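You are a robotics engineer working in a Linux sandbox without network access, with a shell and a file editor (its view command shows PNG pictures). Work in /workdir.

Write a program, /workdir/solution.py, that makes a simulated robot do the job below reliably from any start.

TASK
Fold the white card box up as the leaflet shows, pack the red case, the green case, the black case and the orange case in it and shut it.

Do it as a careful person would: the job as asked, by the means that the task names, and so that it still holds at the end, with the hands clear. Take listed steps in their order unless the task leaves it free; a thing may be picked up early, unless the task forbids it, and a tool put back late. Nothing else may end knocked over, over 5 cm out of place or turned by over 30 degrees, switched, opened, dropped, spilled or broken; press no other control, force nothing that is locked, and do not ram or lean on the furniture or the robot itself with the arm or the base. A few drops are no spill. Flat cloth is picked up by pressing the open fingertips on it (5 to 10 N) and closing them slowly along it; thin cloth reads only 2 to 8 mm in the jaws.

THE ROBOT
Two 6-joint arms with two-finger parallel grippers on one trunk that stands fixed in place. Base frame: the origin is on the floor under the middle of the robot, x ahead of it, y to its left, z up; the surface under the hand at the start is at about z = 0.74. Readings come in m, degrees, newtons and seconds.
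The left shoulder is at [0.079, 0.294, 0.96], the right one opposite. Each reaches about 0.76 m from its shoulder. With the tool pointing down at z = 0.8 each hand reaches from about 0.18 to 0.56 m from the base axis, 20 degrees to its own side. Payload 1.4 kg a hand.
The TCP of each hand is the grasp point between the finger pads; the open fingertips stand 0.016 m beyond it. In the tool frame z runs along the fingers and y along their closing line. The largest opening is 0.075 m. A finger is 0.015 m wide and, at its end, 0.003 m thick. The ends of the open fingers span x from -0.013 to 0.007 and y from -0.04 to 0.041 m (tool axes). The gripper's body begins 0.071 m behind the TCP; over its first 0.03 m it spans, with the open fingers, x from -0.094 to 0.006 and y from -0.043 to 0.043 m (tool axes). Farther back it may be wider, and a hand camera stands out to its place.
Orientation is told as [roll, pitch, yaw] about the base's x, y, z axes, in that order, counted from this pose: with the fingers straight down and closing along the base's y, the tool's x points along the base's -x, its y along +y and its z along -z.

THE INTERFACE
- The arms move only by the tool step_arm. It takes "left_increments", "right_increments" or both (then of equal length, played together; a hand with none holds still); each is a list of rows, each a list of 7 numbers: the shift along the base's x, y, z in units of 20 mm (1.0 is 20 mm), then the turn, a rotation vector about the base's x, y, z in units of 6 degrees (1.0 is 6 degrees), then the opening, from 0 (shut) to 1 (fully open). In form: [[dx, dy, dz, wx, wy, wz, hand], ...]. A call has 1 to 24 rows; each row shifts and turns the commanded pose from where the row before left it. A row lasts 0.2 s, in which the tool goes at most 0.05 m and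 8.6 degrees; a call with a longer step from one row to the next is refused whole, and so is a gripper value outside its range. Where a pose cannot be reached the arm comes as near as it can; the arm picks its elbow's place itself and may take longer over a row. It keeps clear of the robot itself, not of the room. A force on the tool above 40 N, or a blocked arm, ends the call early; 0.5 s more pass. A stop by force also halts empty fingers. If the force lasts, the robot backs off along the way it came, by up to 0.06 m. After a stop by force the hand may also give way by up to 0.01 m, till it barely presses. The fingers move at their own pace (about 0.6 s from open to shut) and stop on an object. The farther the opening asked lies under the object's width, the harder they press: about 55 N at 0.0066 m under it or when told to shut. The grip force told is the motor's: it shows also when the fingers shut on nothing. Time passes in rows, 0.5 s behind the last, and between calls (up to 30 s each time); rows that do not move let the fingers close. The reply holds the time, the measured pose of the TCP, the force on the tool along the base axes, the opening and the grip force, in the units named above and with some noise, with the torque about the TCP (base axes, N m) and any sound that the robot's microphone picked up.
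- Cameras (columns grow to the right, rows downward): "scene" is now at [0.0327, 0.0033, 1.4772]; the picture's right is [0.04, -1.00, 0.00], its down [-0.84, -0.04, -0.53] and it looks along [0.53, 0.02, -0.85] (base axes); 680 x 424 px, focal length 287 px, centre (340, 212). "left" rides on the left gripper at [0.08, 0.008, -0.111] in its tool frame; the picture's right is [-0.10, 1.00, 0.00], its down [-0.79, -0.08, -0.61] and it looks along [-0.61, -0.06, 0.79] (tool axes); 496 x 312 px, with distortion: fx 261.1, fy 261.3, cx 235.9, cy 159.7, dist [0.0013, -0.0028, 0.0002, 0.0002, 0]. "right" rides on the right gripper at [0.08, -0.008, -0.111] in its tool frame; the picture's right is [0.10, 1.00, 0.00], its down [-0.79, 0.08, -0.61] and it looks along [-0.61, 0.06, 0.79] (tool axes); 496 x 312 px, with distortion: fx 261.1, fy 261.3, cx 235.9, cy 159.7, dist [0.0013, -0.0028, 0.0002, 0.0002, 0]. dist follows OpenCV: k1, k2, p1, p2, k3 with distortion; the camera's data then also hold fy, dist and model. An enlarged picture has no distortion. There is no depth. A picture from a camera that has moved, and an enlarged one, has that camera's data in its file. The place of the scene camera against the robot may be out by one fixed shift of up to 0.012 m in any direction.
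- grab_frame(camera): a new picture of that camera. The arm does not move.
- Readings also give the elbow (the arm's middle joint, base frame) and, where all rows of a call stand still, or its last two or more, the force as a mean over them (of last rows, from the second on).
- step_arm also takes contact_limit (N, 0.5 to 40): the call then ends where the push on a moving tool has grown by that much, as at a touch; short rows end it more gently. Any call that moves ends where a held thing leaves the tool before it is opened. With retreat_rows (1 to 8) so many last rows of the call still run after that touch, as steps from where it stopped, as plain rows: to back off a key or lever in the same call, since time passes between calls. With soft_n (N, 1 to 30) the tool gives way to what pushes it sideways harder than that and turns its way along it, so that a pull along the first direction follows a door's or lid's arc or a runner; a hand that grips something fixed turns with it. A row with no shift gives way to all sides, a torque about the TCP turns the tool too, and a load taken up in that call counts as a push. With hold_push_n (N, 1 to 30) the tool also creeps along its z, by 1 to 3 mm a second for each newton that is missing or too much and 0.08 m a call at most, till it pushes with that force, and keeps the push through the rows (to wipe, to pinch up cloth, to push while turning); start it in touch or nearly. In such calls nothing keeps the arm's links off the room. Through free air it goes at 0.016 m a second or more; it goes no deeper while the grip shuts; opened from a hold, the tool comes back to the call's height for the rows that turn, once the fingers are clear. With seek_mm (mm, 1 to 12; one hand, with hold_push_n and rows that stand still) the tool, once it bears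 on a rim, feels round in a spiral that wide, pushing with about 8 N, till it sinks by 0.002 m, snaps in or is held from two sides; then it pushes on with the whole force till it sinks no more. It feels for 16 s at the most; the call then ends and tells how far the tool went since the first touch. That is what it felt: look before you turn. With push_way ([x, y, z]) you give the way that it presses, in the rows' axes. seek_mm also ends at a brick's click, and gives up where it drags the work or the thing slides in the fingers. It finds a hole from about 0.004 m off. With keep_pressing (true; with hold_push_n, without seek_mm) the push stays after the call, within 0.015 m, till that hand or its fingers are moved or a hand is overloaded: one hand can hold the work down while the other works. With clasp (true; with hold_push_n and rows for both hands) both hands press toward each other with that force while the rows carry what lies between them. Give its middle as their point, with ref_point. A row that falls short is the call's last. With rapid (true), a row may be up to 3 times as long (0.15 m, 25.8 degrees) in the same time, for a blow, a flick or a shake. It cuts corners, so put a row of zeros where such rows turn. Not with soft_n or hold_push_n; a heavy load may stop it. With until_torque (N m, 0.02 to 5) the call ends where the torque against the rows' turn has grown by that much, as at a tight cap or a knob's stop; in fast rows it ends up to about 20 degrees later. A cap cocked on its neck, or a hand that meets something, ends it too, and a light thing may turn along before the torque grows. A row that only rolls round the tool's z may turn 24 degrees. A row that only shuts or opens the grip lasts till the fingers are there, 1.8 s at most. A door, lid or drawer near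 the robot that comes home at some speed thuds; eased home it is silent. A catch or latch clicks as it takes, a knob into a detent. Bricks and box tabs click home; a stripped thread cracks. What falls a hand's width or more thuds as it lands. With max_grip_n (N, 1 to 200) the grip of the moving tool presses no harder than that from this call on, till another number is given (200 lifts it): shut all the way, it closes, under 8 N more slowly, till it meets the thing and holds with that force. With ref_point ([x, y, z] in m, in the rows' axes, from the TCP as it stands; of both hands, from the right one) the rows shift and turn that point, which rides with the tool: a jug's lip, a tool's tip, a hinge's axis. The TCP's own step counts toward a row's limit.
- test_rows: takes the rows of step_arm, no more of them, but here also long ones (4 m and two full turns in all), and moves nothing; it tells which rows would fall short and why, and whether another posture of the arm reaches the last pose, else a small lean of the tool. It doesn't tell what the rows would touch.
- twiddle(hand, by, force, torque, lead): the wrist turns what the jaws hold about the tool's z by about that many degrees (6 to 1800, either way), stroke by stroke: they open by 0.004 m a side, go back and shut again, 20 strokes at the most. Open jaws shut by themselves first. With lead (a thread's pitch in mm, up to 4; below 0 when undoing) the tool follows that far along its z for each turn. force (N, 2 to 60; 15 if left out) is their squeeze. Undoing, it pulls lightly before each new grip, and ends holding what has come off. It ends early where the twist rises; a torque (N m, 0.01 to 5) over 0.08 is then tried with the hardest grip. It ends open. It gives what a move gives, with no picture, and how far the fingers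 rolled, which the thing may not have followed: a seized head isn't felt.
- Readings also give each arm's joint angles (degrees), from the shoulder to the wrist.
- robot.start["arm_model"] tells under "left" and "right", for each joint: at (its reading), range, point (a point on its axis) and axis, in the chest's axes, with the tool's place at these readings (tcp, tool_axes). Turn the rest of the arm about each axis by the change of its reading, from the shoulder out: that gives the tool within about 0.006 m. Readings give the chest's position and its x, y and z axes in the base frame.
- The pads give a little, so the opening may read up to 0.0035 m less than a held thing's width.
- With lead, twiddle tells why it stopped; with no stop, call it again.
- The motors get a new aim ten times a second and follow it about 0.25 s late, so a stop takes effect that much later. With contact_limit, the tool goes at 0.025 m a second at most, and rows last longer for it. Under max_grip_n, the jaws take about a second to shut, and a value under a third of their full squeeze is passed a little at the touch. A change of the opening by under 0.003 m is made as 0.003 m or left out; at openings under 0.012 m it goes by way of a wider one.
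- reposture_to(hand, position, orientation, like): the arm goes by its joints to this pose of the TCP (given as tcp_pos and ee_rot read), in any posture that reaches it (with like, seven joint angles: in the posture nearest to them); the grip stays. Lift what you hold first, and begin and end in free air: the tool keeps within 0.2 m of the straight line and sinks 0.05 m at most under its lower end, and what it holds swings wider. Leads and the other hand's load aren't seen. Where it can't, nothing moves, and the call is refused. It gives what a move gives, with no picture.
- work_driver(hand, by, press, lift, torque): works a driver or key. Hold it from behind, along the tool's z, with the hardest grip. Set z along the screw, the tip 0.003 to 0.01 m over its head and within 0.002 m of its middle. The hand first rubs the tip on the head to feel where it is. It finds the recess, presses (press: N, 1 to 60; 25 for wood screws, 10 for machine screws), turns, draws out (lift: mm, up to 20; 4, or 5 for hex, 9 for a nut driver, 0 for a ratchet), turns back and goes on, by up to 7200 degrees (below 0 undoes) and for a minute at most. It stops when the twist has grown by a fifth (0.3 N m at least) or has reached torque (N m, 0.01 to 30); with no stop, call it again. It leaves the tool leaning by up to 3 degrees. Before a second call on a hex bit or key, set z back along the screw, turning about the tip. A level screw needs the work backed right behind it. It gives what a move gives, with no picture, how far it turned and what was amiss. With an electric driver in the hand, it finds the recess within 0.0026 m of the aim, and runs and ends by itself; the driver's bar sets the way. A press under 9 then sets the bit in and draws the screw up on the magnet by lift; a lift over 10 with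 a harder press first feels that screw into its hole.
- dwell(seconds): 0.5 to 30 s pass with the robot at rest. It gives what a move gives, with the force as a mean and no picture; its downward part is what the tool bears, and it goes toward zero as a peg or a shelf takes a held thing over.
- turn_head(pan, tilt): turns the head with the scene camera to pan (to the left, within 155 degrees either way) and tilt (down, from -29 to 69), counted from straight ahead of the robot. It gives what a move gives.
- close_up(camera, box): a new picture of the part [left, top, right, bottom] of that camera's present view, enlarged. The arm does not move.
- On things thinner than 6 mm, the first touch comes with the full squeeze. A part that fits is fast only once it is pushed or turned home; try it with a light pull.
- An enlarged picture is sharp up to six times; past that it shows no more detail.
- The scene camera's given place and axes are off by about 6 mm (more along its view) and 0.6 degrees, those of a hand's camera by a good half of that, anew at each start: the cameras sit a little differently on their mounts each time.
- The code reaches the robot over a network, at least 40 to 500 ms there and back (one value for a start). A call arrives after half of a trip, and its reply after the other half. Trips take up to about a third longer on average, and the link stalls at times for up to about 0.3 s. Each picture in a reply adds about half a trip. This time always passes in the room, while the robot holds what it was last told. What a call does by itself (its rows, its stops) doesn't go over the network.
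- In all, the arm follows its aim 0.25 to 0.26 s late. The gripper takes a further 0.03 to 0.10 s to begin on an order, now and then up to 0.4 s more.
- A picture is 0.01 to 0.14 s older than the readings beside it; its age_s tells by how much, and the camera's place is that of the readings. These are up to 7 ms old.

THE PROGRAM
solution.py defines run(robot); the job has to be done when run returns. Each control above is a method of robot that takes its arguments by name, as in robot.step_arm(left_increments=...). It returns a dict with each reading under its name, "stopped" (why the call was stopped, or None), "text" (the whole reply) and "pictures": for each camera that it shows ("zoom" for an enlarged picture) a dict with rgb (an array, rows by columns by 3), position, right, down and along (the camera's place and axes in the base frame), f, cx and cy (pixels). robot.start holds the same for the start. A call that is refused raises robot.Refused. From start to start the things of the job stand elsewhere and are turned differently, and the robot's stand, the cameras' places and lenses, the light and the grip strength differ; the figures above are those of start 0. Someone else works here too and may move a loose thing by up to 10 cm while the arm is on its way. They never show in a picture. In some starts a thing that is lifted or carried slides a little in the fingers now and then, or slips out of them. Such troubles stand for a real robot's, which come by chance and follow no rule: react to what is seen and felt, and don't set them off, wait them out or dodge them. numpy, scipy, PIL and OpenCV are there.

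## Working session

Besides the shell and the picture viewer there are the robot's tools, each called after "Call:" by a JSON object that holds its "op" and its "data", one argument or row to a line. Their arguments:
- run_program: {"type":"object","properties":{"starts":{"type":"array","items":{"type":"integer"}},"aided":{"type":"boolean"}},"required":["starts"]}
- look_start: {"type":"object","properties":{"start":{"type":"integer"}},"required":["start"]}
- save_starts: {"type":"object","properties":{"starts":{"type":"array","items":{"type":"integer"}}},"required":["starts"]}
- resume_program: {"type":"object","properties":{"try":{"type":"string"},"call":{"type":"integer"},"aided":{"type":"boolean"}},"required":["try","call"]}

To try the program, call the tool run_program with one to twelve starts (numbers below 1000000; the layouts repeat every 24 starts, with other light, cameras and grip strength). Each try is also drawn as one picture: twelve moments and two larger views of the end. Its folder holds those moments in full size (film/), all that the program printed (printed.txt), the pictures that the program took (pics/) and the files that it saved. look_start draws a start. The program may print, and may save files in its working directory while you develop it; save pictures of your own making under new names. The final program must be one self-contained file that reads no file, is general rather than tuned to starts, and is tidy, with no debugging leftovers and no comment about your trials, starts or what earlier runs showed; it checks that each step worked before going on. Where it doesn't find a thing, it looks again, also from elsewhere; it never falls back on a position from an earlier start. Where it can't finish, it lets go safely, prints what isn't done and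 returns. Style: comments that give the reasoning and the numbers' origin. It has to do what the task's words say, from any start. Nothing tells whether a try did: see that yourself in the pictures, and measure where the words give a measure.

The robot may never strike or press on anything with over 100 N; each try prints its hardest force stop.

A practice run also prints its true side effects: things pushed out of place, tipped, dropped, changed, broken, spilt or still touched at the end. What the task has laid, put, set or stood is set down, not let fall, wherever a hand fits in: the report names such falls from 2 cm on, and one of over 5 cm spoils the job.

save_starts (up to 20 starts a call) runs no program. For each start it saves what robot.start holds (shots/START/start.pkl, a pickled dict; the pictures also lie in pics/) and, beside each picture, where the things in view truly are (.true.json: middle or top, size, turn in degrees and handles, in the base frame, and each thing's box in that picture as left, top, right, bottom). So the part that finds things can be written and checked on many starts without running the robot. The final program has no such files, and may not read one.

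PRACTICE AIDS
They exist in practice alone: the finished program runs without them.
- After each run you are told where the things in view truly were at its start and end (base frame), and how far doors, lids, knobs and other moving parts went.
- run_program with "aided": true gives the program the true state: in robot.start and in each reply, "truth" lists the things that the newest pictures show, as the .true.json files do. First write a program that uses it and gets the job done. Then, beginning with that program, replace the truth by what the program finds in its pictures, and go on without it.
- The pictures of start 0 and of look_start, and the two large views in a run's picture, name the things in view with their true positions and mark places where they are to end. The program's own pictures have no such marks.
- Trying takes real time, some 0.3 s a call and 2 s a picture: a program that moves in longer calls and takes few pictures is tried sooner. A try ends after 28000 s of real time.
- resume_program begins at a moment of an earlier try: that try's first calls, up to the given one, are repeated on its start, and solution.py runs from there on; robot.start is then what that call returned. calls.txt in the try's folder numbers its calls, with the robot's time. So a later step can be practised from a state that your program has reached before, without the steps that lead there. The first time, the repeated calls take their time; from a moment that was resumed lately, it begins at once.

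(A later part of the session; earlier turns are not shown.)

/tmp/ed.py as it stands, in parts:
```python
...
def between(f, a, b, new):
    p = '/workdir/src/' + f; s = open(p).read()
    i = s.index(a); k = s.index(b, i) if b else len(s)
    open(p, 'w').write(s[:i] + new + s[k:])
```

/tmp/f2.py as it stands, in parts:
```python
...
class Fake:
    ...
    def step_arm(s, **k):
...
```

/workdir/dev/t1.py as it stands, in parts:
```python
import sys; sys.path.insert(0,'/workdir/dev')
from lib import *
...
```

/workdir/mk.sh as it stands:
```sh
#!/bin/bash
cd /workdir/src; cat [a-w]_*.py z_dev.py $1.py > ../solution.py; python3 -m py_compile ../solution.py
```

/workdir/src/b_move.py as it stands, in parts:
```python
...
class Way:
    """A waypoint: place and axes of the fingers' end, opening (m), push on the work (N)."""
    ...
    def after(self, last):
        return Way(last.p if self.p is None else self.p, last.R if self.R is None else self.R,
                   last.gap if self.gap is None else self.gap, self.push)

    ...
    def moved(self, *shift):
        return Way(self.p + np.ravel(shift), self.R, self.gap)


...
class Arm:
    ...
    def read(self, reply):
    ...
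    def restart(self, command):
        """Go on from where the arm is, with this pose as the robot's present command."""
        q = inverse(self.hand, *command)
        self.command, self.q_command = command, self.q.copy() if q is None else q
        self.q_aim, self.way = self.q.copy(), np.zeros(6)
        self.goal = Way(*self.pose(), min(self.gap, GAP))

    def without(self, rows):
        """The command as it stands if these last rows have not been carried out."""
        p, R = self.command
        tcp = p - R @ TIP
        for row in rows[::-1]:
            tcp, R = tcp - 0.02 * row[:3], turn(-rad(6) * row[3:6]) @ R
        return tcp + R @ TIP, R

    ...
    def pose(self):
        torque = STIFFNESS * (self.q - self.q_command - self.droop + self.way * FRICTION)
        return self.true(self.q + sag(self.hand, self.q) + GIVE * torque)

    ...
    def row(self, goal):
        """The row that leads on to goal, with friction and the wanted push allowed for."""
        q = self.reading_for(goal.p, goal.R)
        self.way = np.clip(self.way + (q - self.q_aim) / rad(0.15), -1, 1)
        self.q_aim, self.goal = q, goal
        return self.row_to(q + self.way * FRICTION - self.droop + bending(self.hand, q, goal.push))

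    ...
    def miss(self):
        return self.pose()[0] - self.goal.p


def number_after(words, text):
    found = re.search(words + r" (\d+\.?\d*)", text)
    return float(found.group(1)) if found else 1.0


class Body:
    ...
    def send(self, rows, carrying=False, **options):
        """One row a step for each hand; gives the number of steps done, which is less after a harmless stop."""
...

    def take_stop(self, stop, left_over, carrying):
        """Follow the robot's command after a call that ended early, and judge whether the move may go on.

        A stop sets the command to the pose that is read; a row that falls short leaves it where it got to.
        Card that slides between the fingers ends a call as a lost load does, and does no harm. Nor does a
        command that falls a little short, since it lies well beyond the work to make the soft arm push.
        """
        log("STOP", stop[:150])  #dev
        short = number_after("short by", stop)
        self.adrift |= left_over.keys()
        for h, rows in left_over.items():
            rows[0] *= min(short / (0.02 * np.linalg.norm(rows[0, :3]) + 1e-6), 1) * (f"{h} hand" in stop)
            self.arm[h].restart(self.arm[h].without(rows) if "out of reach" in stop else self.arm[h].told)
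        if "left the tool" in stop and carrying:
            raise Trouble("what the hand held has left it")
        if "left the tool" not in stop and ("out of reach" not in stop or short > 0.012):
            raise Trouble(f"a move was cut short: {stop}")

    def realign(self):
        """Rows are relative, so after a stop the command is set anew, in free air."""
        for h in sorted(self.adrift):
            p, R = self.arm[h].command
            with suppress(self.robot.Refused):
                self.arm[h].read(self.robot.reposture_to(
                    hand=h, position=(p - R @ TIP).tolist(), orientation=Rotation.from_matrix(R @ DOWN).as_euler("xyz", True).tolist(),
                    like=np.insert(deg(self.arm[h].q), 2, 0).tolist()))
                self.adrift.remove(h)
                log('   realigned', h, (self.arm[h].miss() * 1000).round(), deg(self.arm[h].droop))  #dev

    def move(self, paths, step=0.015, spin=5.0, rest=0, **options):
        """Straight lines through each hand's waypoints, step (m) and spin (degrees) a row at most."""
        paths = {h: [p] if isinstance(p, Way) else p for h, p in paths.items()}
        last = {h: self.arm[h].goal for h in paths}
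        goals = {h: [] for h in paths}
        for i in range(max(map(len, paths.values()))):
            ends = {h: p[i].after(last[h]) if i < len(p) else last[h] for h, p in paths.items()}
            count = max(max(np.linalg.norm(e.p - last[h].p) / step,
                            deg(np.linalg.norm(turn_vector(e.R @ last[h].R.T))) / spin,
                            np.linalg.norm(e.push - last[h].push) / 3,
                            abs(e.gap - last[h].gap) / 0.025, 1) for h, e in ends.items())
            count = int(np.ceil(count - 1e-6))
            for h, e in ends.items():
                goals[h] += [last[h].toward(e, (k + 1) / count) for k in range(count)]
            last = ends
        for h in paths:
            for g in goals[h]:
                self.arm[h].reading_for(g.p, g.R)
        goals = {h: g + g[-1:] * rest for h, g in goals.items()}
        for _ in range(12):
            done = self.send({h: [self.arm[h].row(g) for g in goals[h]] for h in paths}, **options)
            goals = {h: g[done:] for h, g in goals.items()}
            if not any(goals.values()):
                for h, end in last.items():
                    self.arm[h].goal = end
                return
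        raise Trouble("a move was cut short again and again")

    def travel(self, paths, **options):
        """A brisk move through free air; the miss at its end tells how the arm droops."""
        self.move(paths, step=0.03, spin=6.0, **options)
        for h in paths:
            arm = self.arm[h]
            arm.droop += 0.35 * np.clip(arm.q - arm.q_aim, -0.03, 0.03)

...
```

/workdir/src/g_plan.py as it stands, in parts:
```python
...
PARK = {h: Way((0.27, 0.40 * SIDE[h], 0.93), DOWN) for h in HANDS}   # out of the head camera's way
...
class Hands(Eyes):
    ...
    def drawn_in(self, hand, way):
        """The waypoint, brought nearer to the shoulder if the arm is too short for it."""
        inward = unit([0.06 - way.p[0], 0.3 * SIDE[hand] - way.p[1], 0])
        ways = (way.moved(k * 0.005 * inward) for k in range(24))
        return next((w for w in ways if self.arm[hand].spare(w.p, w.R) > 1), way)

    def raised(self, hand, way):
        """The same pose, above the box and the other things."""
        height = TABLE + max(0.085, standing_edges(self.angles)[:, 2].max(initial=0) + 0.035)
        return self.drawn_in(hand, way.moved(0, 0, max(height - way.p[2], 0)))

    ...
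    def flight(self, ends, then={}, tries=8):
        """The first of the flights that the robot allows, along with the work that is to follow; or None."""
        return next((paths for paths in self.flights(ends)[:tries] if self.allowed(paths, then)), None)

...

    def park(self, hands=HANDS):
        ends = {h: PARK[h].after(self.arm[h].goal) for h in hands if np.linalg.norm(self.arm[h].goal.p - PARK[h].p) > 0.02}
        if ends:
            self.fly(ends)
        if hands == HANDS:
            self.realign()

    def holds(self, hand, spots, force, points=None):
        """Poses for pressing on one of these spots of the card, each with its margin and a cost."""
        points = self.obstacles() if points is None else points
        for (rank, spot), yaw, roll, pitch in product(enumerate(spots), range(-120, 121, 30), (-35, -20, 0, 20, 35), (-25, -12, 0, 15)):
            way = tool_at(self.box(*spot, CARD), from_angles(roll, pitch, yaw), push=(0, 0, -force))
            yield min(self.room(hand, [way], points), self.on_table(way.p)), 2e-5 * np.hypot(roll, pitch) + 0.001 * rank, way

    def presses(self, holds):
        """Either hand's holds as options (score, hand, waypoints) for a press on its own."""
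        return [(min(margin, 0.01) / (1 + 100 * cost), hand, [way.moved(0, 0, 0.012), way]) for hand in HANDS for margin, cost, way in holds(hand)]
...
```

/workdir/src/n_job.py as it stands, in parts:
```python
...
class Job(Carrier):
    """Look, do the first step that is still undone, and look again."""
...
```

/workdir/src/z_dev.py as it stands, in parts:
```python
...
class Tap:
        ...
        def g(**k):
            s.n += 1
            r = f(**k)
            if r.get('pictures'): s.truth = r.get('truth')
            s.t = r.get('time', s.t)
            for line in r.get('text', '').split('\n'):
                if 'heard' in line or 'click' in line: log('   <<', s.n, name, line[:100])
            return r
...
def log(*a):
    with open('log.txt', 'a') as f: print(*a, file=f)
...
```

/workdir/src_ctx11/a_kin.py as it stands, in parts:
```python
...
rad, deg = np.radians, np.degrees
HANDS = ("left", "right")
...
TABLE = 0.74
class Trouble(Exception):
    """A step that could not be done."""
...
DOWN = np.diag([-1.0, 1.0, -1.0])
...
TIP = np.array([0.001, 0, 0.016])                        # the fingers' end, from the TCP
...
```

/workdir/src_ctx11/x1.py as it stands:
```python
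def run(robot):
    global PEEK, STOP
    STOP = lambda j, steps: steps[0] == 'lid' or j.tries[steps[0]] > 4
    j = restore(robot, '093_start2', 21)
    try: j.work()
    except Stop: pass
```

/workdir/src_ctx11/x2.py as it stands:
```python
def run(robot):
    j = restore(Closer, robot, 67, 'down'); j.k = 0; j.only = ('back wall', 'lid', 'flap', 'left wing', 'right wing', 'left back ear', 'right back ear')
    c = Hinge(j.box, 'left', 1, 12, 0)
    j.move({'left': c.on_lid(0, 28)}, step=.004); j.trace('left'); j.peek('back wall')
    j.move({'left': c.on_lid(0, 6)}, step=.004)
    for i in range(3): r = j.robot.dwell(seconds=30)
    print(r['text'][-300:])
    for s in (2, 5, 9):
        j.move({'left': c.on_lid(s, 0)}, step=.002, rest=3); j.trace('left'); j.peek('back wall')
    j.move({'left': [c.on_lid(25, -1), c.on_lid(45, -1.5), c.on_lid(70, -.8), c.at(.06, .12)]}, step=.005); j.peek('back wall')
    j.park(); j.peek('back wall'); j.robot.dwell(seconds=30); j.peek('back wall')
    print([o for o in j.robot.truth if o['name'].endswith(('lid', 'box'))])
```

```bash
cd /workdir && cat src/x2.py src/x1.py src/x0.py; ls runs | tail -3; tail -40 runs/106*/log.txt | cut -c1-260
```

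```text
class C2(Crease):
    def at(self, r, z, push=(0, 0), tilt=None, gap=0.045):
        R = self.site.R @ rot_z(rad(self.skew)) @ rot_y(rad(self.tilt - self.k * deg(z / gap))) @ rot_x(rad(-self.flip * self.lean)) @ from_angles(0, 0, -90 * self.flip)
        return tool_at(self.site(r + self.shift, self.along, z + self.table), R, gap, self.flip, self.site.R @ [push[0], 0, push[1]])
def run(robot):
    j = restore(robot, '100_start5', 15)
    Z = []
    Body.trace = lambda j, c: Z.append(round(c.finger(j.arm[c.hand])[1] * 1000))
    done = set()
    for name, tilt, k, lean, skew, press in VARIANTS:
        if name in done: continue
        j.park(); j.look('scene'); j.see_box(); j.angles[name] = 0
        plan = j.plan_fold(name); h = plan.tool.hand; a = j.arm[h]
        c = C2(j.box, name, h, plan.tool.flip, lean); c.tilt, c.skew, c.k = tilt, skew, k; c.press *= press
        j.take_hold(plan); Z.clear()
        try: j.pry(c, 40)
        except Trouble as e: Z[-1] = 'SLIP'
        log('V', name, tilt, k, lean, skew, press, ':', *Z)
        if len(Z) > 2 and Z[-2] > 11: done.add(name)
        j.recover()
VARIANTS = [('left wing', 9, 0, 0, 0, 1), ('left wing', 15, 0, 0, 0, 1), ('left wing', 9, 0, 0, 0, 1), ('left wing', 7, .8, 0, 0, 1), ('left wing', 7, .8, 0, 0, 1), ('left wing', 9, 0, -5, -3, 1),
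 ('flap', 15, 0, 0, 0, 1), ('flap', 7, .8, 0, 0, 1), ('flap', 9, 0, -5, -3, 1)]
def run(robot):
    global PEEK, STOP
    STOP = lambda j, steps: steps[0] == 'lid' or j.tries[steps[0]] > 2
    j = restore(robot, '100_start6', 22)
    try: j.work()
    except Stop: pass
PEEK = ('front wall', 'back wall')
PEEK = ('front wall', 'back wall')
def run(robot):
    _run(Tap(robot))
104_start5
105_start5
106_start5
 s17 (0.3780, 0.0161, 89.2) [-0.   1.1  0.2] [0. 0.] fw=90 wt=90 iw=90 ls=90 lfe=90 lbe=90 lw=3/0 rs=90 rfe=90 rbe=90 rw=94
  plan 0.0254 left {'flip': 1, 'lean': 0}
  check 0.0
V left wing 9 0 0 0 1 : SLIP
 s18 (0.3778, 0.0159, 89.2) [-0.2  0.9  0.2] [0. 0.] fw=90 wt=90 iw=90 ls=90 lfe=90 lbe=90 lw=3/0 rs=90 rfe=90 rbe=90 rw=94
  plan 0.0254 left {'flip': 1, 'lean': 0}
  check 0.0
V left wing 15 0 0 0 1 : SLIP
 s19 (0.3778, 0.0157, 89.2) [-0.2  0.7  0.2] [0. 0.] fw=90 wt=90 iw=90 ls=90 lfe=90 lbe=90 lw=3/0 rs=90 rfe=90 rbe=90 rw=94
  plan 0.0254 left {'flip': 1, 'lean': 0}
  check 0.0
STOP stopped in row 1 (left hand): the arm was blocked; the commanded pose is now the measured one
V left wing 9 0 0 0 1 : 1 4 6 8 10 11 13 15 SLIP
   realigned left [ 5.  2. -5.] [ 0.22  0.07 -0.51  0.76 -0.34  0.31]
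 s20 (0.3779, 0.0158, 89.2) [-0.1  0.8  0.2] [0. 0.] fw=90 wt=90/82 iw=90 ls=90 lfe=90 lbe=90 lw=11 rs=90 rfe=90 rbe=90 rw=94
       left hand would fall short: row 18, 19 (row 18: the arm would meet the other arm; short by 0.031 m and 0.0 degrees; another posture of the arm reaches the last pose) right hand would fall short: row 1
  plan 0.0271 left {'flip': 1, 'lean': 0}
  check 0.0
V flap 15 0 0 0 1 : SLIP
 s21 (0.3777, -0.0232, 88.7) [-0.   1.1  0. ] [0.06 0.  ] wt=90/82 iw=90 ls=90 lfe=90 lbe=66 lw=10 rs=90 rfe=90 rbe=76 rw=94
  plan 0.0271 left {'flip': 1, 'lean': 0}
  check 0.0
V flap 7 0.8 0 0 1 : SLIP
       right hand would fall short: row 17 (row 17: joint 4 at its end (1 is at the shoulder); short by 0.007 m and 1.0 degrees; no clear posture reaches the last pose from here; it does with the tool turned
       right hand would fall short: row 17 (row 17: joint 4 at its end (1 is at the shoulder); short by 0.007 m and 1.0 degrees; no clear posture reaches the last pose from here; it does with the tool turned
       right hand would fall short: row 17 (row 17: joint 4 at its end (1 is at the shoulder); short by 0.007 m and 1.0 degrees; no clear posture reaches the last pose from here; it does with the tool turned
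       right hand would fall short: row 17 (row 17: joint 4 at its end (1 is at the shoulder); short by 0.007 m and 1.0 degrees; no clear posture reaches the last pose from here; it does with the tool turned
       right hand would fall short: row 19, 20, 21, 22 (row 19: joint 4 at its end (1 is at the shoulder); short by 0.014 m and 1.0 degrees; another posture of the arm reaches the last pose)
       right hand would fall short: row 19, 20, 21, 22 (row 19: joint 4 at its end (1 is at the shoulder); short by 0.014 m and 1.0 degrees; another posture of the arm reaches the last pose)
       right hand would fall short: row 23, 24 (row 23: joint 4 at its end (1 is at the shoulder); short by 0.006 m and 1.0 degrees; no clear posture reaches the last pose from here; it does with the tool tu
       right hand would fall short: row 15, 16, 17, 18, 19, 20, 21, 22, 23, 24 (row 15: joint 4 at its end (1 is at the shoulder); short by 0.007 m and 1.0 degrees; no clear posture reaches the last pose fro
```

```bash
cd /workdir && cat src/z_dev.py && ls runs/106_start5 && tail -12 runs/106*/log.txt | cut -c1-200 | tail -4; cat dev/t_pry.py
```

```text
import pickle, glob, sys, time
from PIL import Image
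np.set_printoptions(precision=2, suppress=True, linewidth=200)
PEEK = ()
class Tap:
    def __init__(s, robot, n=0):
        s._r = robot; s.n = n; s.start = robot.start; s.Refused = robot.Refused; s.truth = robot.start.get('truth'); s.t = 0
    def __getattr__(s, name):
        f = getattr(s._r, name)
        def g(**k):
            s.n += 1
            r = f(**k)
            if r.get('pictures'): s.truth = r.get('truth')
            s.t = r.get('time', s.t)
            for line in r.get('text', '').split('\n'):
                if 'heard' in line or 'click' in line: log('   <<', s.n, name, line[:100])
            return r
        return g
def checkpoint(j, name):
    d = {k: v for k, v in j.__dict__.items() if k not in ('robot', 'crease', 'reply')}
    pickle.dump((j.robot.n, plainify(d)), open(f'ck_{name}.pkl', 'wb'))
def plainify(o):
    if type(o).__name__ in ('Arm', 'Way', 'Frame', 'Case', 'View', 'Surroundings'): return {'__c': type(o).__name__, 'd': plainify({k: v for k, v in o.__dict__.items() if k != 'smooth'})}
    if type(o) is dict: return {k: plainify(v) for k, v in o.items()}
    if isinstance(o, (list, tuple)): return type(o)(plainify(v) for v in o)
    return o
def revive(o):
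    if type(o) is dict and '__c' in o:
        c = globals()[o['__c']]; x = c.__new__(c); x.__dict__.update(revive(o['d']))
        if o['__c'] == 'View': x.smooth = cv2.GaussianBlur(x.rgb.astype(np.float32), (0, 0), 0.7)
        if o['__c'] == 'Frame': x.__dict__.setdefault('base', 0.)
        return x
    if type(o) is dict: return {k: revive(v) for k, v in o.items()}
    if isinstance(o, (list, tuple)): return type(o)(revive(v) for v in o)
    return o
def restore(robot, run, name):
    n, d = pickle.load(open(glob.glob(f'/workdir/runs/{run}*/ck_{name}.pkl')[0], 'rb'))
    j = Job.__new__(Job); j.robot = Tap(robot, n); j.__dict__.update(revive(d)); j.__dict__.setdefault('table_colour', {c: 255 * TABLE_COLOUR for c in HANDS + ('scene',)}); j.__dict__.setdefault('adrift', set()); j.__dict__.setdefault('clicked', j.angles['front wall'] == 90)
    j.cases = {k: c if isinstance(c, Case) else Case(c.x, c.y, c.yaw, c.base) for k, c in j.cases.items()}
    return j
def snap(j, what):
    j.q = getattr(j, 'q', 0) + 1
    Image.fromarray((j.look(what) if isinstance(what, str) else j.look_at(what, 20)).rgb).save(f'q{j.q:02d}.png')
TRUE = {n: 'white card box ' + n.replace('wing', 'lid wing').replace('flap', 'lid flap') for n in PANELS}
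def true_box(t):
    b = [o for o in t if o['name'] == 'white card box'][0]
    yaw = rad(b['yaw'] + 90); P = []; Q = []
    for n in ('left side', 'right side', 'front wall', 'back wall'):
        for o in t:
            if o['name'] == TRUE[n]: P.append(PANELS[n][1][:2]); Q.append(o['pivot'][:2])
    P = np.array(P + [[0, 0]]); Q = np.array(Q + [b['centre'][:2]])
    f = least_squares(lambda x: np.r_[(P @ rot_z(x[2])[:2, :2].T + x[:2] - Q).ravel(), (x[2] - yaw) * .06], [*b['centre'][:2], yaw]).x
    return Frame(*f), b['tilt']
def short(n): return ''.join(w[0] for w in n.split()) if ' ' in n else n
def true_angles(j): return {n: o['now'] for n in PANELS for o in j.robot.truth or [] if o['name'] == TRUE[n] and 'now' in o}
def log(*a):
    with open('log.txt', 'a') as f: print(*a, file=f)
def trace(j, c, level=1):
    if level == 2: c = j.crease
    a = j.arm[c.hand]
    log('    ' * level, short(c.name), c.hand[0], (np.array(c.finger(a)) * 1000).round(), 'miss', (a.miss() @ c.site.R * 1000).round(), 'sh', round(c.shift * 1000, 1), round(c.table * 1000, 1), 'push', (a.goal.push @ c.site.R)[::2].round(1), 'gap', round(a.gap * 1000, 1))
def peek(j, name):
    if PEEK is not True and not any(p in name for p in PEEK): return
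    j.k = getattr(j, 'k', 0) + 1
    v = j.look_at(j.box(PANELS[name][1] + np.array([[.07, .07, 0], [-.07, -.07, .05]])), 0); Image.fromarray(v.rgb).save(f'p{j.k:02d}.png')
    log('        peek', j.k, ' '.join(f"{short(n)}={a:.0f}" for n, a in true_angles(j).items() if abs(a) > .5))
Body.peek = peek; Body.trace = trace
def keep(j, v, box, angles, *misfit):
    j.s = getattr(j, 's', 0) + 1
    Image.fromarray(v.rgb).save(f's{j.s:02d}.png')
    pickle.dump(plainify(dict(view=v, box=box, angles=angles, truth=j.robot.truth, prior=(j.box, j.guesses(), sorted(j.loose)))), open(f's{j.s:02d}.pkl', 'wb'))
    t = true_angles(j); e = ''
    if any(o['name'] == 'white card box' for o in j.robot.truth or []):
        b = true_box(j.robot.truth)[0]; e = np.array([(box.x - b.x) * 1000, (box.y - b.y) * 1000, deg(wrap(box.yaw - b.yaw))]).round(1)
    log(f' s{j.s}', box, e, np.round(misfit, 2), ' '.join(f"{short(n)}={angles[n]:.0f}" + (f"/{t[n]:.0f}" if n in t and abs(t[n] - angles[n]) > 2.5 else '') for n in PANELS if angles[n] and n in j.loose or abs(t.get(n, 0) - angles[n]) > 4))
class Stop(Exception): pass
STOP = None
def report(j, steps):
    j.p = getattr(j, 'p', 0) + 1
    checkpoint(j, j.p)
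    log(f'P{j.p} call {j.robot.n} t {j.robot.t:.0f} cpu {time.process_time():.0f}:', steps[:1], j.tries[steps[0]] if steps else '')
    if STOP and STOP(j, steps): raise Stop()
_print = print
def print(*a, **k):
    _print(*a, **k)
    if 'file' not in k: log('!!', *a)
_run = run
def wall(j, tag=''):
    j.look_at(j.box(PANELS['wall top'][1] + np.array([[.05, .05, 0], [-.05, -.05, .05]])), 0)
    t = true_angles(j); a = [t.get(n, np.nan) for n in WALL]
    log('        wall', tag, a, 'edge', round(1000 * folded('inner wall', np.array([[-.1515, 0, 0]]), dict(zip(WALL, a)))[0, 2], 1))
calls.txt
film
film.png
log.txt
pics
printed.txt
s17.pkl
s17.png
s18.pkl
s18.png
s19.pkl
s19.png
s20.pkl
s20.png
s21.pkl
s21.png
solution.py
       right hand would fall short: row 19, 20, 21, 22 (row 19: joint 4 at its end (1 is at the shoulder); short by 0.014 m and 1.0 degrees; another posture of the arm reaches the last pose)
       right hand would fall short: row 19, 20, 21, 22 (row 19: joint 4 at its end (1 is at the shoulder); short by 0.014 m and 1.0 degrees; another posture of the arm reaches the last pose)
       right hand would fall short: row 23, 24 (row 23: joint 4 at its end (1 is at the shoulder); short by 0.006 m and 1.0 degrees; no clear posture reaches the last pose from here; it does with the 
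       right hand would fall short: row 15, 16, 17, 18, 19, 20, 21, 22, 23, 24 (row 15: joint 4 at its end (1 is at the shoulder); short by 0.007 m and 1.0 degrees; no clear posture reaches the last p
import glob,re,sys,collections
res=collections.defaultdict(list)
for f in sorted(g for p in sys.argv[1:] for g in glob.glob(f'/workdir/runs/{p}_*/log.txt')):
    for blk in re.split(r'(?m)^P\d+ ',open(f).read())[1:]:
        m=re.search(r"plan \S+ (\w+) \{'flip': (-?\d), 'lean': (-?\d+)\}",blk)
        rows=re.findall(r"(?m)^     (\w+) [lr] \[\s*(-?\d+)\.\s+(-?\d+)\.\].*push \[\s*(-?[\d.]+)",blk)
        rows=[r for r in rows if float(r[3])<-10]
        if not m or not rows or rows[0][0] not in ('ls','rs','lw','rw','flap'): continue
        z=[int(r[2]) for r in rows if int(r[1])>20]; slip=any(int(r[1])<15 for r in rows)
        res[(rows[0][0],m[1][0],m[2],m[3])].append(('*' if slip else '')+f"{z[-1] if z else 0}/{len(z)}")
for k in sorted(res): print(*k,':',*res[k])
```

```bash
cd /workdir && tail -60 runs/106_start5/calls.txt | cut -c1-220; ls runs/106_start5/film
```

```text
562 889.5 s step_arm
563 890.8 s step_arm
564 892.4 s step_arm
565 892.6 s test_rows
566 896.9 s step_arm
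567 901.1 s step_arm
568 904.9 s step_arm
569 905.8 s reposture_to
570 905.9 s grab_frame
571 906.1 s close_up
572 907.0 s test_rows
573 907.1 s test_rows
574 911.6 s step_arm
575 916.0 s step_arm
576 917.4 s step_arm
577 918.4 s step_arm
578 919.2 s step_arm
579 919.4 s close_up
580 922.9 s step_arm
581 924.3 s step_arm
582 925.5 s step_arm
583 927.0 s step_arm
584 928.2 s step_arm
585 931.6 s step_arm
586 933.5 s step_arm
587 935.1 s step_arm
588 937.3 s step_arm
589 938.5 s step_arm
590 940.1 s step_arm
591 940.3 s test_rows
592 944.8 s step_arm
593 949.0 s step_arm
594 949.1 s grab_frame
595 949.3 s close_up
596 950.3 s test_rows
597 955.1 s step_arm
598 959.3 s step_arm
599 960.5 s step_arm
600 961.3 s step_arm
601 962.2 s step_arm
602 962.3 s close_up
603 965.8 s step_arm
604 967.4 s step_arm
605 968.6 s step_arm
606 970.1 s step_arm
607 971.3 s step_arm
608 974.7 s step_arm
609 976.6 s step_arm
610 978.2 s step_arm
611 980.4 s step_arm
612 981.6 s step_arm
613 983.2 s step_arm
614 983.5 s test_rows
615 983.6 s test_rows
616 983.7 s test_rows
617 983.8 s test_rows
618 984.0 s test_rows
619 984.1 s test_rows
620 984.2 s test_rows
621 984.4 s test_rows
00_751s.png
01_751s.png
02_792s.png
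03_792s.png
04_800s.png
05_846s.png
06_850s.png
07_897s.png
08_906s.png
09_906s.png
10_949s.png
11_984s.png
```

View /workdir/runs/106_start5/film.png

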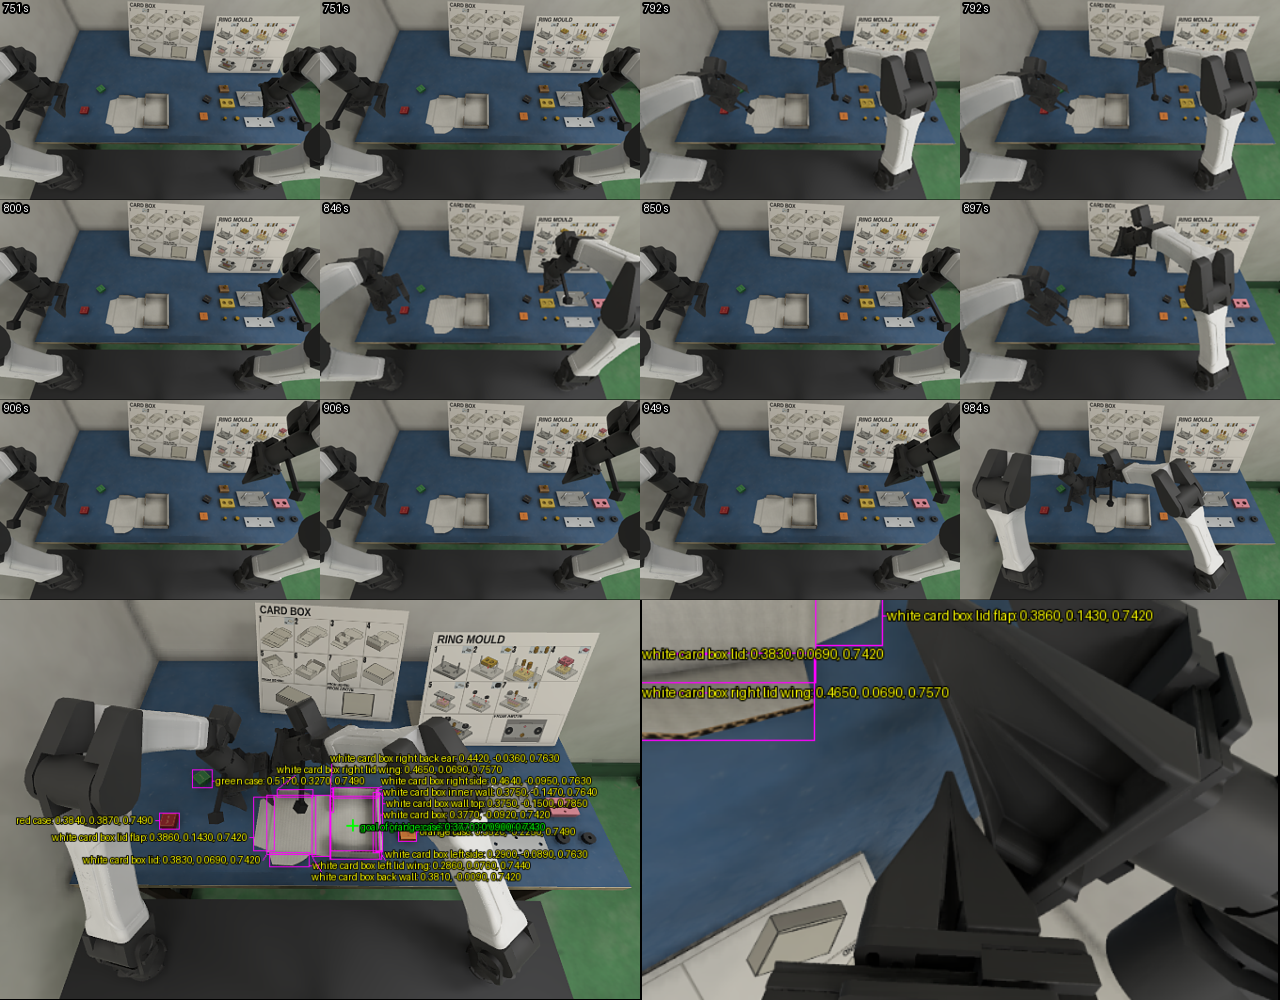

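```bash
cd /workdir && cat > src/x3.py <<'EOF'
def run(robot):
    r = Tap(robot); j = Job(r); L, Rt = j.arm['left'], j.arm['right']
    def st(tag):
        d = r.dwell(seconds=0.6)
        for a in j.arm.values(): a.read(d)
        log(tag, 'R force', Rt.force, Rt.told[0].round(4).tolist(), 'L', L.force, L.told[0].round(4).tolist())
    j.travel({'right': Way((0.27, -0.16, 0.80), DOWN, 0), 'left': Way((0.33, 0.42, 0.78), DOWN, 0)})
    j.move({'right': [Way((0.27, -0.16, 0.742)), Way((0.27, -0.16, 0.74), push=(0, 0, -22))]}, step=0.005); st('pressed')
    j.adrift.add('left'); j.realign(); st('left repostured')
    d = r.step_arm(left_increments=[[0, 0, 2, 0, 0, 0, 0]] * 12); log(d['stopped'], d['text'][:300]); st('left out of reach')
    j.adrift.add('left'); j.realign(); st('left repostured')
    d = r.step_arm(left_increments=[[0, 0, -.4, 0, 0, 0, 0]] * 14, contact_limit=6); log(d['stopped'], d['text'][:300]); st('left contact')
    r.step_arm(right_increments=[[0, 0, 1, 0, 0, 0, 0]] * 5); st('right up 100')
EOF
./mk.sh x3
```

```text
(no output)
```

Call:
{"op": "run_program", "data": {
  "starts": [5],
  "aided": true
}}

```text
start 5: the program ran to its end; ended at 23 s after 15 calls; force stops 0; side effects: none; picture: runs/107_start5/film.png
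truly, at the start (base frame, m): white card box middle [0.405, 0.007, 0.741], turned -101.0 degrees; red case middle [0.381, 0.198, 0.749], turned -165.0 degrees; white card box inside top [0.407, 0.006, 0.743], turned -101.0 degrees; green case middle [0.512, 0.246, 0.749], turned -146.0 degrees; black case middle [0.454, -0.258, 0.749], turned -124.0 degrees; orange case middle [0.418, -0.162, 0.749], turned 21.0 degrees; white card box left front ear middle [0.341, 0.128, 0.741], turned to -0.0 degrees (shut 90.0, open 0.0); white card box right side middle [0.385, -0.1, 0.741], turned to 0.0 degrees (shut 90.0, open 0.0); white card box left side middle [0.425, 0.113, 0.741], turned to 0.0 degrees (shut 90.0, open 0.0); white card box right front ear middle [0.302, -0.084, 0.741], turned to -0.0 degrees (shut 90.0, open 0.0); white card box right back ear middle [0.467, -0.115, 0.741], turned to 0.0 degrees (shut 90.0, open 0.0); slim brass core middle [0.34, -0.33, 0.751], turned -90.0 degrees; white card box front wall middle [0.323, 0.022, 0.741], turned to -0.0 degrees (shut 90.0, open 0.0); white card box wall top middle [0.299, 0.026, 0.741], turned to -0.0 degrees (shut 90.0, open 0.0); white card box inner wall middle [0.275, 0.031, 0.741], turned to 0.0 degrees (shut 90.0, open 0.0); white card box left back ear middle [0.506, 0.098, 0.741], turned to 0.0 degrees (shut 90.0, open 0.0)
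truly, at the end (base frame, m): white card box middle [0.405, 0.007, 0.741], turned -101.0 degrees; red case middle [0.381, 0.198, 0.749], turned -165.0 degrees; white card box inside top [0.407, 0.006, 0.743], turned -101.0 degrees; green case middle [0.512, 0.246, 0.749], turned -146.0 degrees; black case middle [0.454, -0.258, 0.749], turned -124.0 degrees; orange case middle [0.418, -0.162, 0.749], turned 21.0 degrees; white card box right front ear middle [0.302, -0.084, 0.741], turned to -0.0 degrees (shut 90.0, open 0.0); white card box right side middle [0.385, -0.1, 0.741], turned to 0.0 degrees (shut 90.0, open 0.0); slim brass core middle [0.34, -0.33, 0.751], turned -90.0 degrees; white card box wall top middle [0.299, 0.026, 0.741], turned to -0.0 degrees (shut 90.0, open 0.0); white card box front wall middle [0.323, 0.022, 0.741], turned to -0.0 degrees (shut 90.0, open 0.0); white card box inner wall middle [0.275, 0.031, 0.741], turned to 0.0 degrees (shut 90.0, open 0.0); white card box right back ear middle [0.467, -0.115, 0.741], turned to 0.0 degrees (shut 90.0, open 0.0); stout brass core middle [0.34, -0.39, 0.751], turned -90.0 degrees; yellow mould half middle [0.43, -0.36, 0.748], turned -90.0 degrees; white card box back wall middle [0.487, -0.009, 0.741], turned to -0.0 degrees (shut 90.0, open 0.0)
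truly, parts that move: white card box left front ear turns from 90 (shut) to 0 (open) degrees: -0 at the start, -0 to -0 on the way, -0 at the end; white card box right side turns from 90 (shut) to 0 (open) degrees: 0 at the start, 0 to 0 on the way, 0 at the end; white card box left side turns from 90 (shut) to 0 (open) degrees: 0 at the start, 0 to 0 on the way, 0 at the end; white card box right front ear turns from 90 (shut) to 0 (open) degrees: -0 at the start, -0 to -0 on the way, -0 at the end; white card box right back ear turns from 90 (shut) to 0 (open) degrees: 0 at the start, 0 to 0 on the way, 0 at the end; white card box front wall turns from 90 (shut) to 0 (open) degrees: -0 at the start, -0 to -0 on the way, -0 at the end; white card box wall top turns from 90 (shut) to 0 (open) degrees: -0 at the start, -0 to -0 on the way, -0 at the end; white card box inner wall turns from 90 (shut) to 0 (open) degrees: 0 at the start, 0 to 0 on the way, 0 at the end
```

```bash
cd /workdir && cat runs/$(ls runs | tail -1)/log.txt | cut -c1-250
```

```text
STOP right hand out of reach, approached as far as the arm can: row 20 (row 20: the arm would meet the robot's body; short by 0.003 m and 0.0 degrees)
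pressed R force [-0.5 -0.9 17.5] [0.269, -0.1608, 0.739] L [-0.7 -0.8 -0.5] [0.328, 0.4211, 0.7795]
   realigned left [-1.  1. -1.] [-0.14  0.07 -0.02  0.11 -0.02 -0.03]
left repostured R force [ 0.4 -0.1 18.3] [0.269, -0.1608, 0.739] L [-0.6 -0.6  0.5] [0.3286, 0.4207, 0.7789]
None time: 12.4
left_tcp_pos: [0.3326, 0.4202, 1.0238]
left_ee_rot: [-0.1, 0.1, 0.1]
left_wrist_force: [-2.2, 0.6, -1.6]
left_torque: [0.01, 0.02, 0.02]
left_opening: 0.0
left_grip_force: 40.4
left_joint angles: [-20.8, 15.8, 0.0, 76.5, 87.8, 89.9, -20.8]
left_elbow: [0.1461, 0.333, 1.214]
left hand out 
left out of reach R force [-0.6  0.2 18.6] [0.269, -0.1608, 0.739] L [-0.7  0.4 -1.3] [0.3314, 0.4207, 1.0081]
   realigned left [7. 4. 2.] [-0.14  0.07 -0.02  0.11 -0.02 -0.03]
left repostured R force [-0.2 -0.5 16.2] [0.269, -0.1608, 0.739] L [0.4 0.2 0.1] [0.3372, 0.4239, 0.782]
stopped in row 7 (left hand): the force on the tool changed by as much as was asked; the commanded pose now lies on the row's line, as far along as the tool got time: 19.1
left_tcp_pos: [0.3345, 0.4228, 0.7559]
left_ee_rot: [0.1, -0.2, 0.1]
left_wrist_force: [0.4, 0.2, 0.4]
left_torque: [-0.03, 0.01, -0.01]
left_opening: 0.0
left_grip_force: 40.7
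left_joint angles: [-21.1, 33.8, 0.0, 116.4, 29.5, 90.0, -21.0]
left_elbow: [0.216, 0.3602, 1.179]
right_tcp_pos
left contact R force [ 0.  -0.1  0.8] [0.2683, -0.1598, 0.7401] L [-0.9  0.2  0. ] [0.3337, 0.4228, 0.7399]
right up 100 R force [ 0.2  0.1 -0.1] [0.2658, -0.162, 0.8358] L [0.3 0.  0.2] [0.3337, 0.4228, 0.7399]
```

```bash
cd /workdir && cp -r src src_ctx12 && grep -n "realign\|adrift\|\.park(" src/*.py | cut -c1-150 && python3 - <<'EOF'
import sys
sys.path.insert(0,'/workdir/dev')
from ed import *
between('src/b_move.py', '    def take_stop(', '    def move(', '''    def take_stop(self, stop, left_over, carrying):
        """Follow the robot's command after a call that ended early, and judge whether the move may go on.

        A stop sets both hands' commands to the poses that are read; a row that falls short leaves the
        command where it got to. That does no harm if it is little, since the command lies well beyond
        the work to make the soft arm push. Nor does card that slides between the fingers, which ends a
        call as a lost load does.
        """
        log("STOP", stop[:150])  #dev
        short = number_after("short by", stop) if "out of reach" in stop else None
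        for h in HANDS if short is None else left_over:
            arm = self.arm[h]
            if short is not None:
                rows = left_over[h]
                rows[0] *= min(short / (0.02 * np.linalg.norm(rows[0, :3]) + 1e-6), 1) * (f"{h} hand" in stop)
            arm.restart(arm.told if short is None else arm.without(rows))
            self.adrift.add(h)
        if "left the tool" in stop and carrying:
            raise Trouble("what the hand held has left it")
        if "left the tool" not in stop and (short is None or short > 0.012):
            raise Trouble(f"a move was cut short: {stop}")

    def swing_to(self, hand, way):
        """Let the robot find its own way through free air. Unlike rows, which are relative, this sets the command anew."""
        arm = copy(self.arm[hand])
        arm.row(way)
        p, R = arm.command
        with suppress(self.robot.Refused):
            arm.read(self.robot.reposture_to(
                hand=hand, position=(p - R @ TIP).tolist(), orientation=Rotation.from_matrix(R @ DOWN).as_euler("xyz", True).tolist(),
                like=np.insert(deg(arm.q_command), 2, 0).tolist()))
            self.arm[hand] = arm
            self.adrift.discard(hand)
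            log('   realigned', hand, (arm.miss() * 1000).round(), deg(arm.droop))  #dev

''')
between('src/b_move.py', '        goals = {h: g + g[-1:] * rest for h, g in goals.items()}', '    def travel(', '''        goals = {h: g + g[-1:] * rest for h, g in goals.items()}
        ends = {h: last.get(h, self.arm[h].goal) for h in HANDS}
        for _ in range(12):
            done = self.send({h: [self.arm[h].row(g) for g in ways] for h, ways in goals.items()}, **options)
            count = max(map(len, goals.values())) - done
            if count == 0:
                for h in goals:
                    self.arm[h].goal = ends[h]
                return
            goals = {h: goals[h][done:] if h in goals else [ends[h]] * count for h in HANDS}
        raise Trouble("a move was cut short again and again")

''')
between('src/g_plan.py', '    def park(', '    def holds(', '''    def park(self, hands=HANDS):
        """Out of the way. If no flight is free, the hands rise by what a swing may sink, and swing there."""
        ends = {h: PARK[h].after(self.arm[h].goal) for h in hands}
        away = {h: end for h, end in ends.items() if np.linalg.norm(self.arm[h].goal.p - end.p) > 0.02}
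        paths = away and self.flight(away)
        if paths:
            self.travel(paths)
        for h in [] if paths else away:
            self.adrift.add(h)
            with suppress(Trouble):
                self.move({h: self.drawn_in(h, self.raised(h, self.arm[h].goal).moved(0, 0, 0.05))})
        for h in 2 * list(hands):   # one hand may have to clear the way for the other
            if h in self.adrift and self.arm[h].pose()[0][2] > TABLE + 0.08:
                self.swing_to(h, ends[h])

''')
EOF
sed -n '/def move/,/def travel/p' src/b_move.py; cat dev/ed.py
```

```text
src/b_move.py:136:        self.adrift = set()     # hands whose command is no longer known exactly
src/b_move.py:168:        self.adrift |= left_over.keys()
src/b_move.py:177:    def realign(self):
src/b_move.py:179:        for h in sorted(self.adrift):
src/b_move.py:185:                self.adrift.remove(h)
src/b_move.py:186:                log('   realigned', h, (self.arm[h].miss() * 1000).round(), deg(self.arm[h].droop))  #dev
src/g_plan.py:187:            self.realign()
src/k_wall.py:61:            self.park([helper])
src/n_job.py:30:            self.park()
src/n_job.py:50:        self.park()
src/n_job.py:55:        self.park()
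src/n_job.py:122:        self.park()
src/n_job.py:259:            job.park()
src/x2.py:12:        j.park(); j.look('scene'); j.see_box(); j.angles[name] = 0
src/x3.py:9:    j.adrift.add('left'); j.realign(); st('left repostured')
src/x3.py:11:    j.adrift.add('left'); j.realign(); st('left repostured')
src/z_dev.py:39:    j = Job.__new__(Job); j.robot = Tap(robot, n); j.__dict__.update(revive(d)); j.__dict__.setdefault('table_colour', {c: 255 * TABLE
    def moved(self, *shift):
        return Way(self.p + np.ravel(shift), self.R, self.gap)


def dense(ways, step):
    """The same path with its waypoints about step (m) apart."""
    far = np.r_[0, np.cumsum([np.linalg.norm(b.p - a.p) for a, b in zip(ways, ways[1:])])]
    at = np.interp(np.linspace(0, far[-1], int(far[-1] / step) + 2), far, np.arange(len(ways)))
    return [ways[i].toward(ways[i + 1], t - i) for t, i in zip(at, np.minimum(at.astype(int), len(ways) - 2))]


def bending(hand, q, push):
    """How far the command must lie beyond the joints for this push."""
    points, axes, p, _ = chain(hand, q)
    return np.cross(axes, p - points) @ push * (1 / STIFFNESS + GIVE)


class Arm:
    """One arm: where it truly is, and the commands that bring it to a true pose."""

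    def __init__(self, hand, reply):
        self.hand = hand
        self.offset = np.zeros(6)      # true joint angles less their readings
        self.shift = np.zeros(3)       # true place of the arm's foot less the nominal one
        self.droop = np.zeros(6)       # readings less commands, apart from friction
        self.read(reply)
        self.restart(self.told)

    def read(self, reply):
        R = from_angles(*reply[self.hand + "_ee_rot"])
        self.told = (np.array(reply[self.hand + "_tcp_pos"]) + R @ TIP, R)
        self.q = inverse(self.hand, *self.told)
        if self.q is None:
            self.q = rad(np.delete(reply[self.hand + "_joint angles"], 2))
        self.gap = reply[self.hand + "_opening"]
        self.force = np.array(reply[self.hand + "_wrist_force"])  #dev

    def restart(self, command):
        """Go on from where the arm is, with this pose as the robot's present command."""
        q = inverse(self.hand, *command)
        self.command, self.q_command = command, self.q.copy() if q is None else q
        self.q_aim, self.way = self.q.copy(), np.zeros(6)
        self.goal = Way(*self.pose(), min(self.gap, GAP))

    def without(self, rows):
        """The command as it stands if these last rows have not been carried out."""
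        p, R = self.command
        tcp = p - R @ TIP
        for row in rows[::-1]:
            tcp, R = tcp - 0.02 * row[:3], turn(-rad(6) * row[3:6]) @ R
        return tcp + R @ TIP, R

    def true(self, q):
        p, R = forward(self.hand, q + self.offset)
        return p + self.shift, R

    def joints(self, p, R):
        q = inverse(self.hand, p - self.shift, R)
        return None if q is None else q - self.offset

    def spare(self, p, R):
        """Degrees left to the nearest joint limit; a nearly straight elbow counts as one."""
        q = self.joints(p, R)
        return -90.0 if q is None else deg(min((q - LOW).min(), (HIGH - q).min(), q[2] - rad(22)))

    def pose(self):
        torque = STIFFNESS * (self.q - self.q_command - self.droop + self.way * FRICTION)
        return self.true(self.q + sag(self.hand, self.q) + GIVE * torque)

    def reading_for(self, p, R):
        if self.spare(p, R) < -3:
            raise Trouble(f"the {self.hand} hand can't reach {np.round(p, 3)}")
        q = self.joints(p, R)
        return q - sag(self.hand, q + self.offset)

    def row(self, goal):
        """The row that leads on to goal, with friction and the wanted push allowed for."""
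        q = self.reading_for(goal.p, goal.R)
        self.way = np.clip(self.way + (q - self.q_aim) / rad(0.15), -1, 1)
        self.q_aim, self.goal = q, goal
        return self.row_to(q + self.way * FRICTION - self.droop + bending(self.hand, q, goal.push))

    def row_to(self, q):
        self.q_command = np.clip(q, LOW + 0.005, HIGH - 0.005)
        (p0, R0), (p, R) = self.command, forward(self.hand, self.q_command)
        self.command = (p, R)
        shift, spin = (p - R @ TIP) - (p0 - R0 @ TIP), turn_vector(R @ R0.T)
        return [*(shift / 0.02).tolist(), *(deg(spin) / 6).tolist(), float(np.clip(self.goal.gap / GAP, 0, 1))]

    def trial_rows(self, ways, shift):
        """The rows for these waypoints, with nothing changed in the arm's state."""
        twin = copy(self)
        return [twin.row(Way(w.p + shift, w.R, w.gap, w.push)) for w in ways]

    def miss(self):
        return self.pose()[0] - self.goal.p


def number_after(words, text):
    found = re.search(words + r" (\d+\.?\d*)", text)
    return float(found.group(1)) if found else 1.0


class Body:
    """Both arms, moved together along waypoints."""

    def __init__(self, robot):
        self.robot = robot
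        self.arm = {h: Arm(h, robot.start) for h in HANDS}
        self.clicked = False    # the front wall's tabs have been heard to go home
        self.adrift = set()     # hands whose command is no longer known exactly

    def send(self, rows, carrying=False, **options):
        """One row a step for each hand; gives the number of steps done, which is less after a harmless stop."""
        pieces, steps = {h: [] for h in rows}, []
        for i, step in enumerate(np.array(list(rows.values())).swapaxes(0, 1)):
            count = int(max(np.linalg.norm(step[:, :3], axis=1).max() / 2.4, np.linalg.norm(step[:, 3:6], axis=1).max() / 1.4)) + 1
            for h, row in zip(rows, step):
                pieces[h] += [[*(row[:6] / count).tolist(), float(row[6])]] * count
            steps += [i] * count
        size = int(np.ceil(len(steps) / np.ceil(len(steps) / 24)))
        for i in range(0, len(steps), size):
            reply = self.robot.step_arm(**{h + "_increments": r[i:i + size] for h, r in pieces.items()}, **options)
            for arm in self.arm.values():
                arm.read(reply)
            self.clicked |= bool(re.search("heard.*click", reply["text"]))
            stop = reply["stopped"] or "; ".join(re.findall(".*out of reach.*", reply["text"]))
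            if stop:
                last = min(i + int(number_after("row", stop)), len(steps)) - 1
                self.take_stop(stop, {h: np.array(r[last:]) for h, r in pieces.items()}, carrying)
                return steps[last] + ("out of reach" in stop)
        return steps[-1] + 1

    def take_stop(self, stop, left_over, carrying):
        """Follow the robot's command after a call that ended early, and judge whether the move may go on.

        A stop sets the command to the pose that is read; a row that falls short leaves it where it got to.
        Card that slides between the fingers ends a call as a lost load does, and does no harm. Nor does a
        command that falls a little short, since it lies well beyond the work to make the soft arm push.
        """
        log("STOP", stop[:150])  #dev
        short = number_after("short by", stop)
        self.adrift |= left_over.keys()
        for h, rows in left_over.items():
            rows[0] *= min(short / (0.02 * np.linalg.norm(rows[0, :3]) + 1e-6), 1) * (f"{h} hand" in stop)
            self.arm[h].restart(self.arm[h].without(rows) if "out of reach" in stop else self.arm[h].told)
        if "left the tool" in stop and carrying:
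            raise Trouble("what the hand held has left it")
        if "left the tool" not in stop and ("out of reach" not in stop or short > 0.012):
            raise Trouble(f"a move was cut short: {stop}")

    def realign(self):
        """Rows are relative, so after a stop the command is set anew, in free air."""
        for h in sorted(self.adrift):
            p, R = self.arm[h].command
            with suppress(self.robot.Refused):
                self.arm[h].read(self.robot.reposture_to(
                    hand=h, position=(p - R @ TIP).tolist(), orientation=Rotation.from_matrix(R @ DOWN).as_euler("xyz", True).tolist(),
                    like=np.insert(deg(self.arm[h].q), 2, 0).tolist()))
                self.adrift.remove(h)
                log('   realigned', h, (self.arm[h].miss() * 1000).round(), deg(self.arm[h].droop))  #dev

    def move(self, paths, step=0.015, spin=5.0, rest=0, **options):
        """Straight lines through each hand's waypoints, step (m) and spin (degrees) a row at most."""
        paths = {h: [p] if isinstance(p, Way) else p for h, p in paths.items()}
        last = {h: self.arm[h].goal for h in paths}
        goals = {h: [] for h in paths}
        for i in range(max(map(len, paths.values()))):
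            ends = {h: p[i].after(last[h]) if i < len(p) else last[h] for h, p in paths.items()}
            count = max(max(np.linalg.norm(e.p - last[h].p) / step,
                            deg(np.linalg.norm(turn_vector(e.R @ last[h].R.T))) / spin,
                            np.linalg.norm(e.push - last[h].push) / 3,
                            abs(e.gap - last[h].gap) / 0.025, 1) for h, e in ends.items())
            count = int(np.ceil(count - 1e-6))
            for h, e in ends.items():
                goals[h] += [last[h].toward(e, (k + 1) / count) for k in range(count)]
            last = ends
        for h in paths:
            for g in goals[h]:
                self.arm[h].reading_for(g.p, g.R)
        goals = {h: g + g[-1:] * rest for h, g in goals.items()}
        for _ in range(12):
            done = self.send({h: [self.arm[h].row(g) for g in goals[h]] for h in paths}, **options)
            goals = {h: g[done:] for h, g in goals.items()}
            if not any(goals.values()):
                for h, end in last.items():
                    self.arm[h].goal = end
                return
        raise Trouble("a move was cut short again and again")

    def travel(self, paths, **options):
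def sub(f, a, b, n=1):
    p = '/workdir/src/' + f; s = open(p).read()
    assert s.count(a) == n, (f, a[:60], s.count(a))
    open(p, 'w').write(s.replace(a, b))
def between(f, a, b, new):
    p = '/workdir/src/' + f; s = open(p).read()
    i = s.index(a); k = s.index(b, i) if b else len(s)
    open(p, 'w').write(s[:i] + new + s[k:])Traceback (most recent call last):
  File "<stdin>", line 4, in <module>
  File "/workdir/dev/ed.py", line 6, in between
    p = '/workdir/src/' + f; s = open(p).read()
                                 ~~~~^^^
FileNotFoundError: [Errno 2] No such file or directory: '/workdir/src/src/b_move.py'
```

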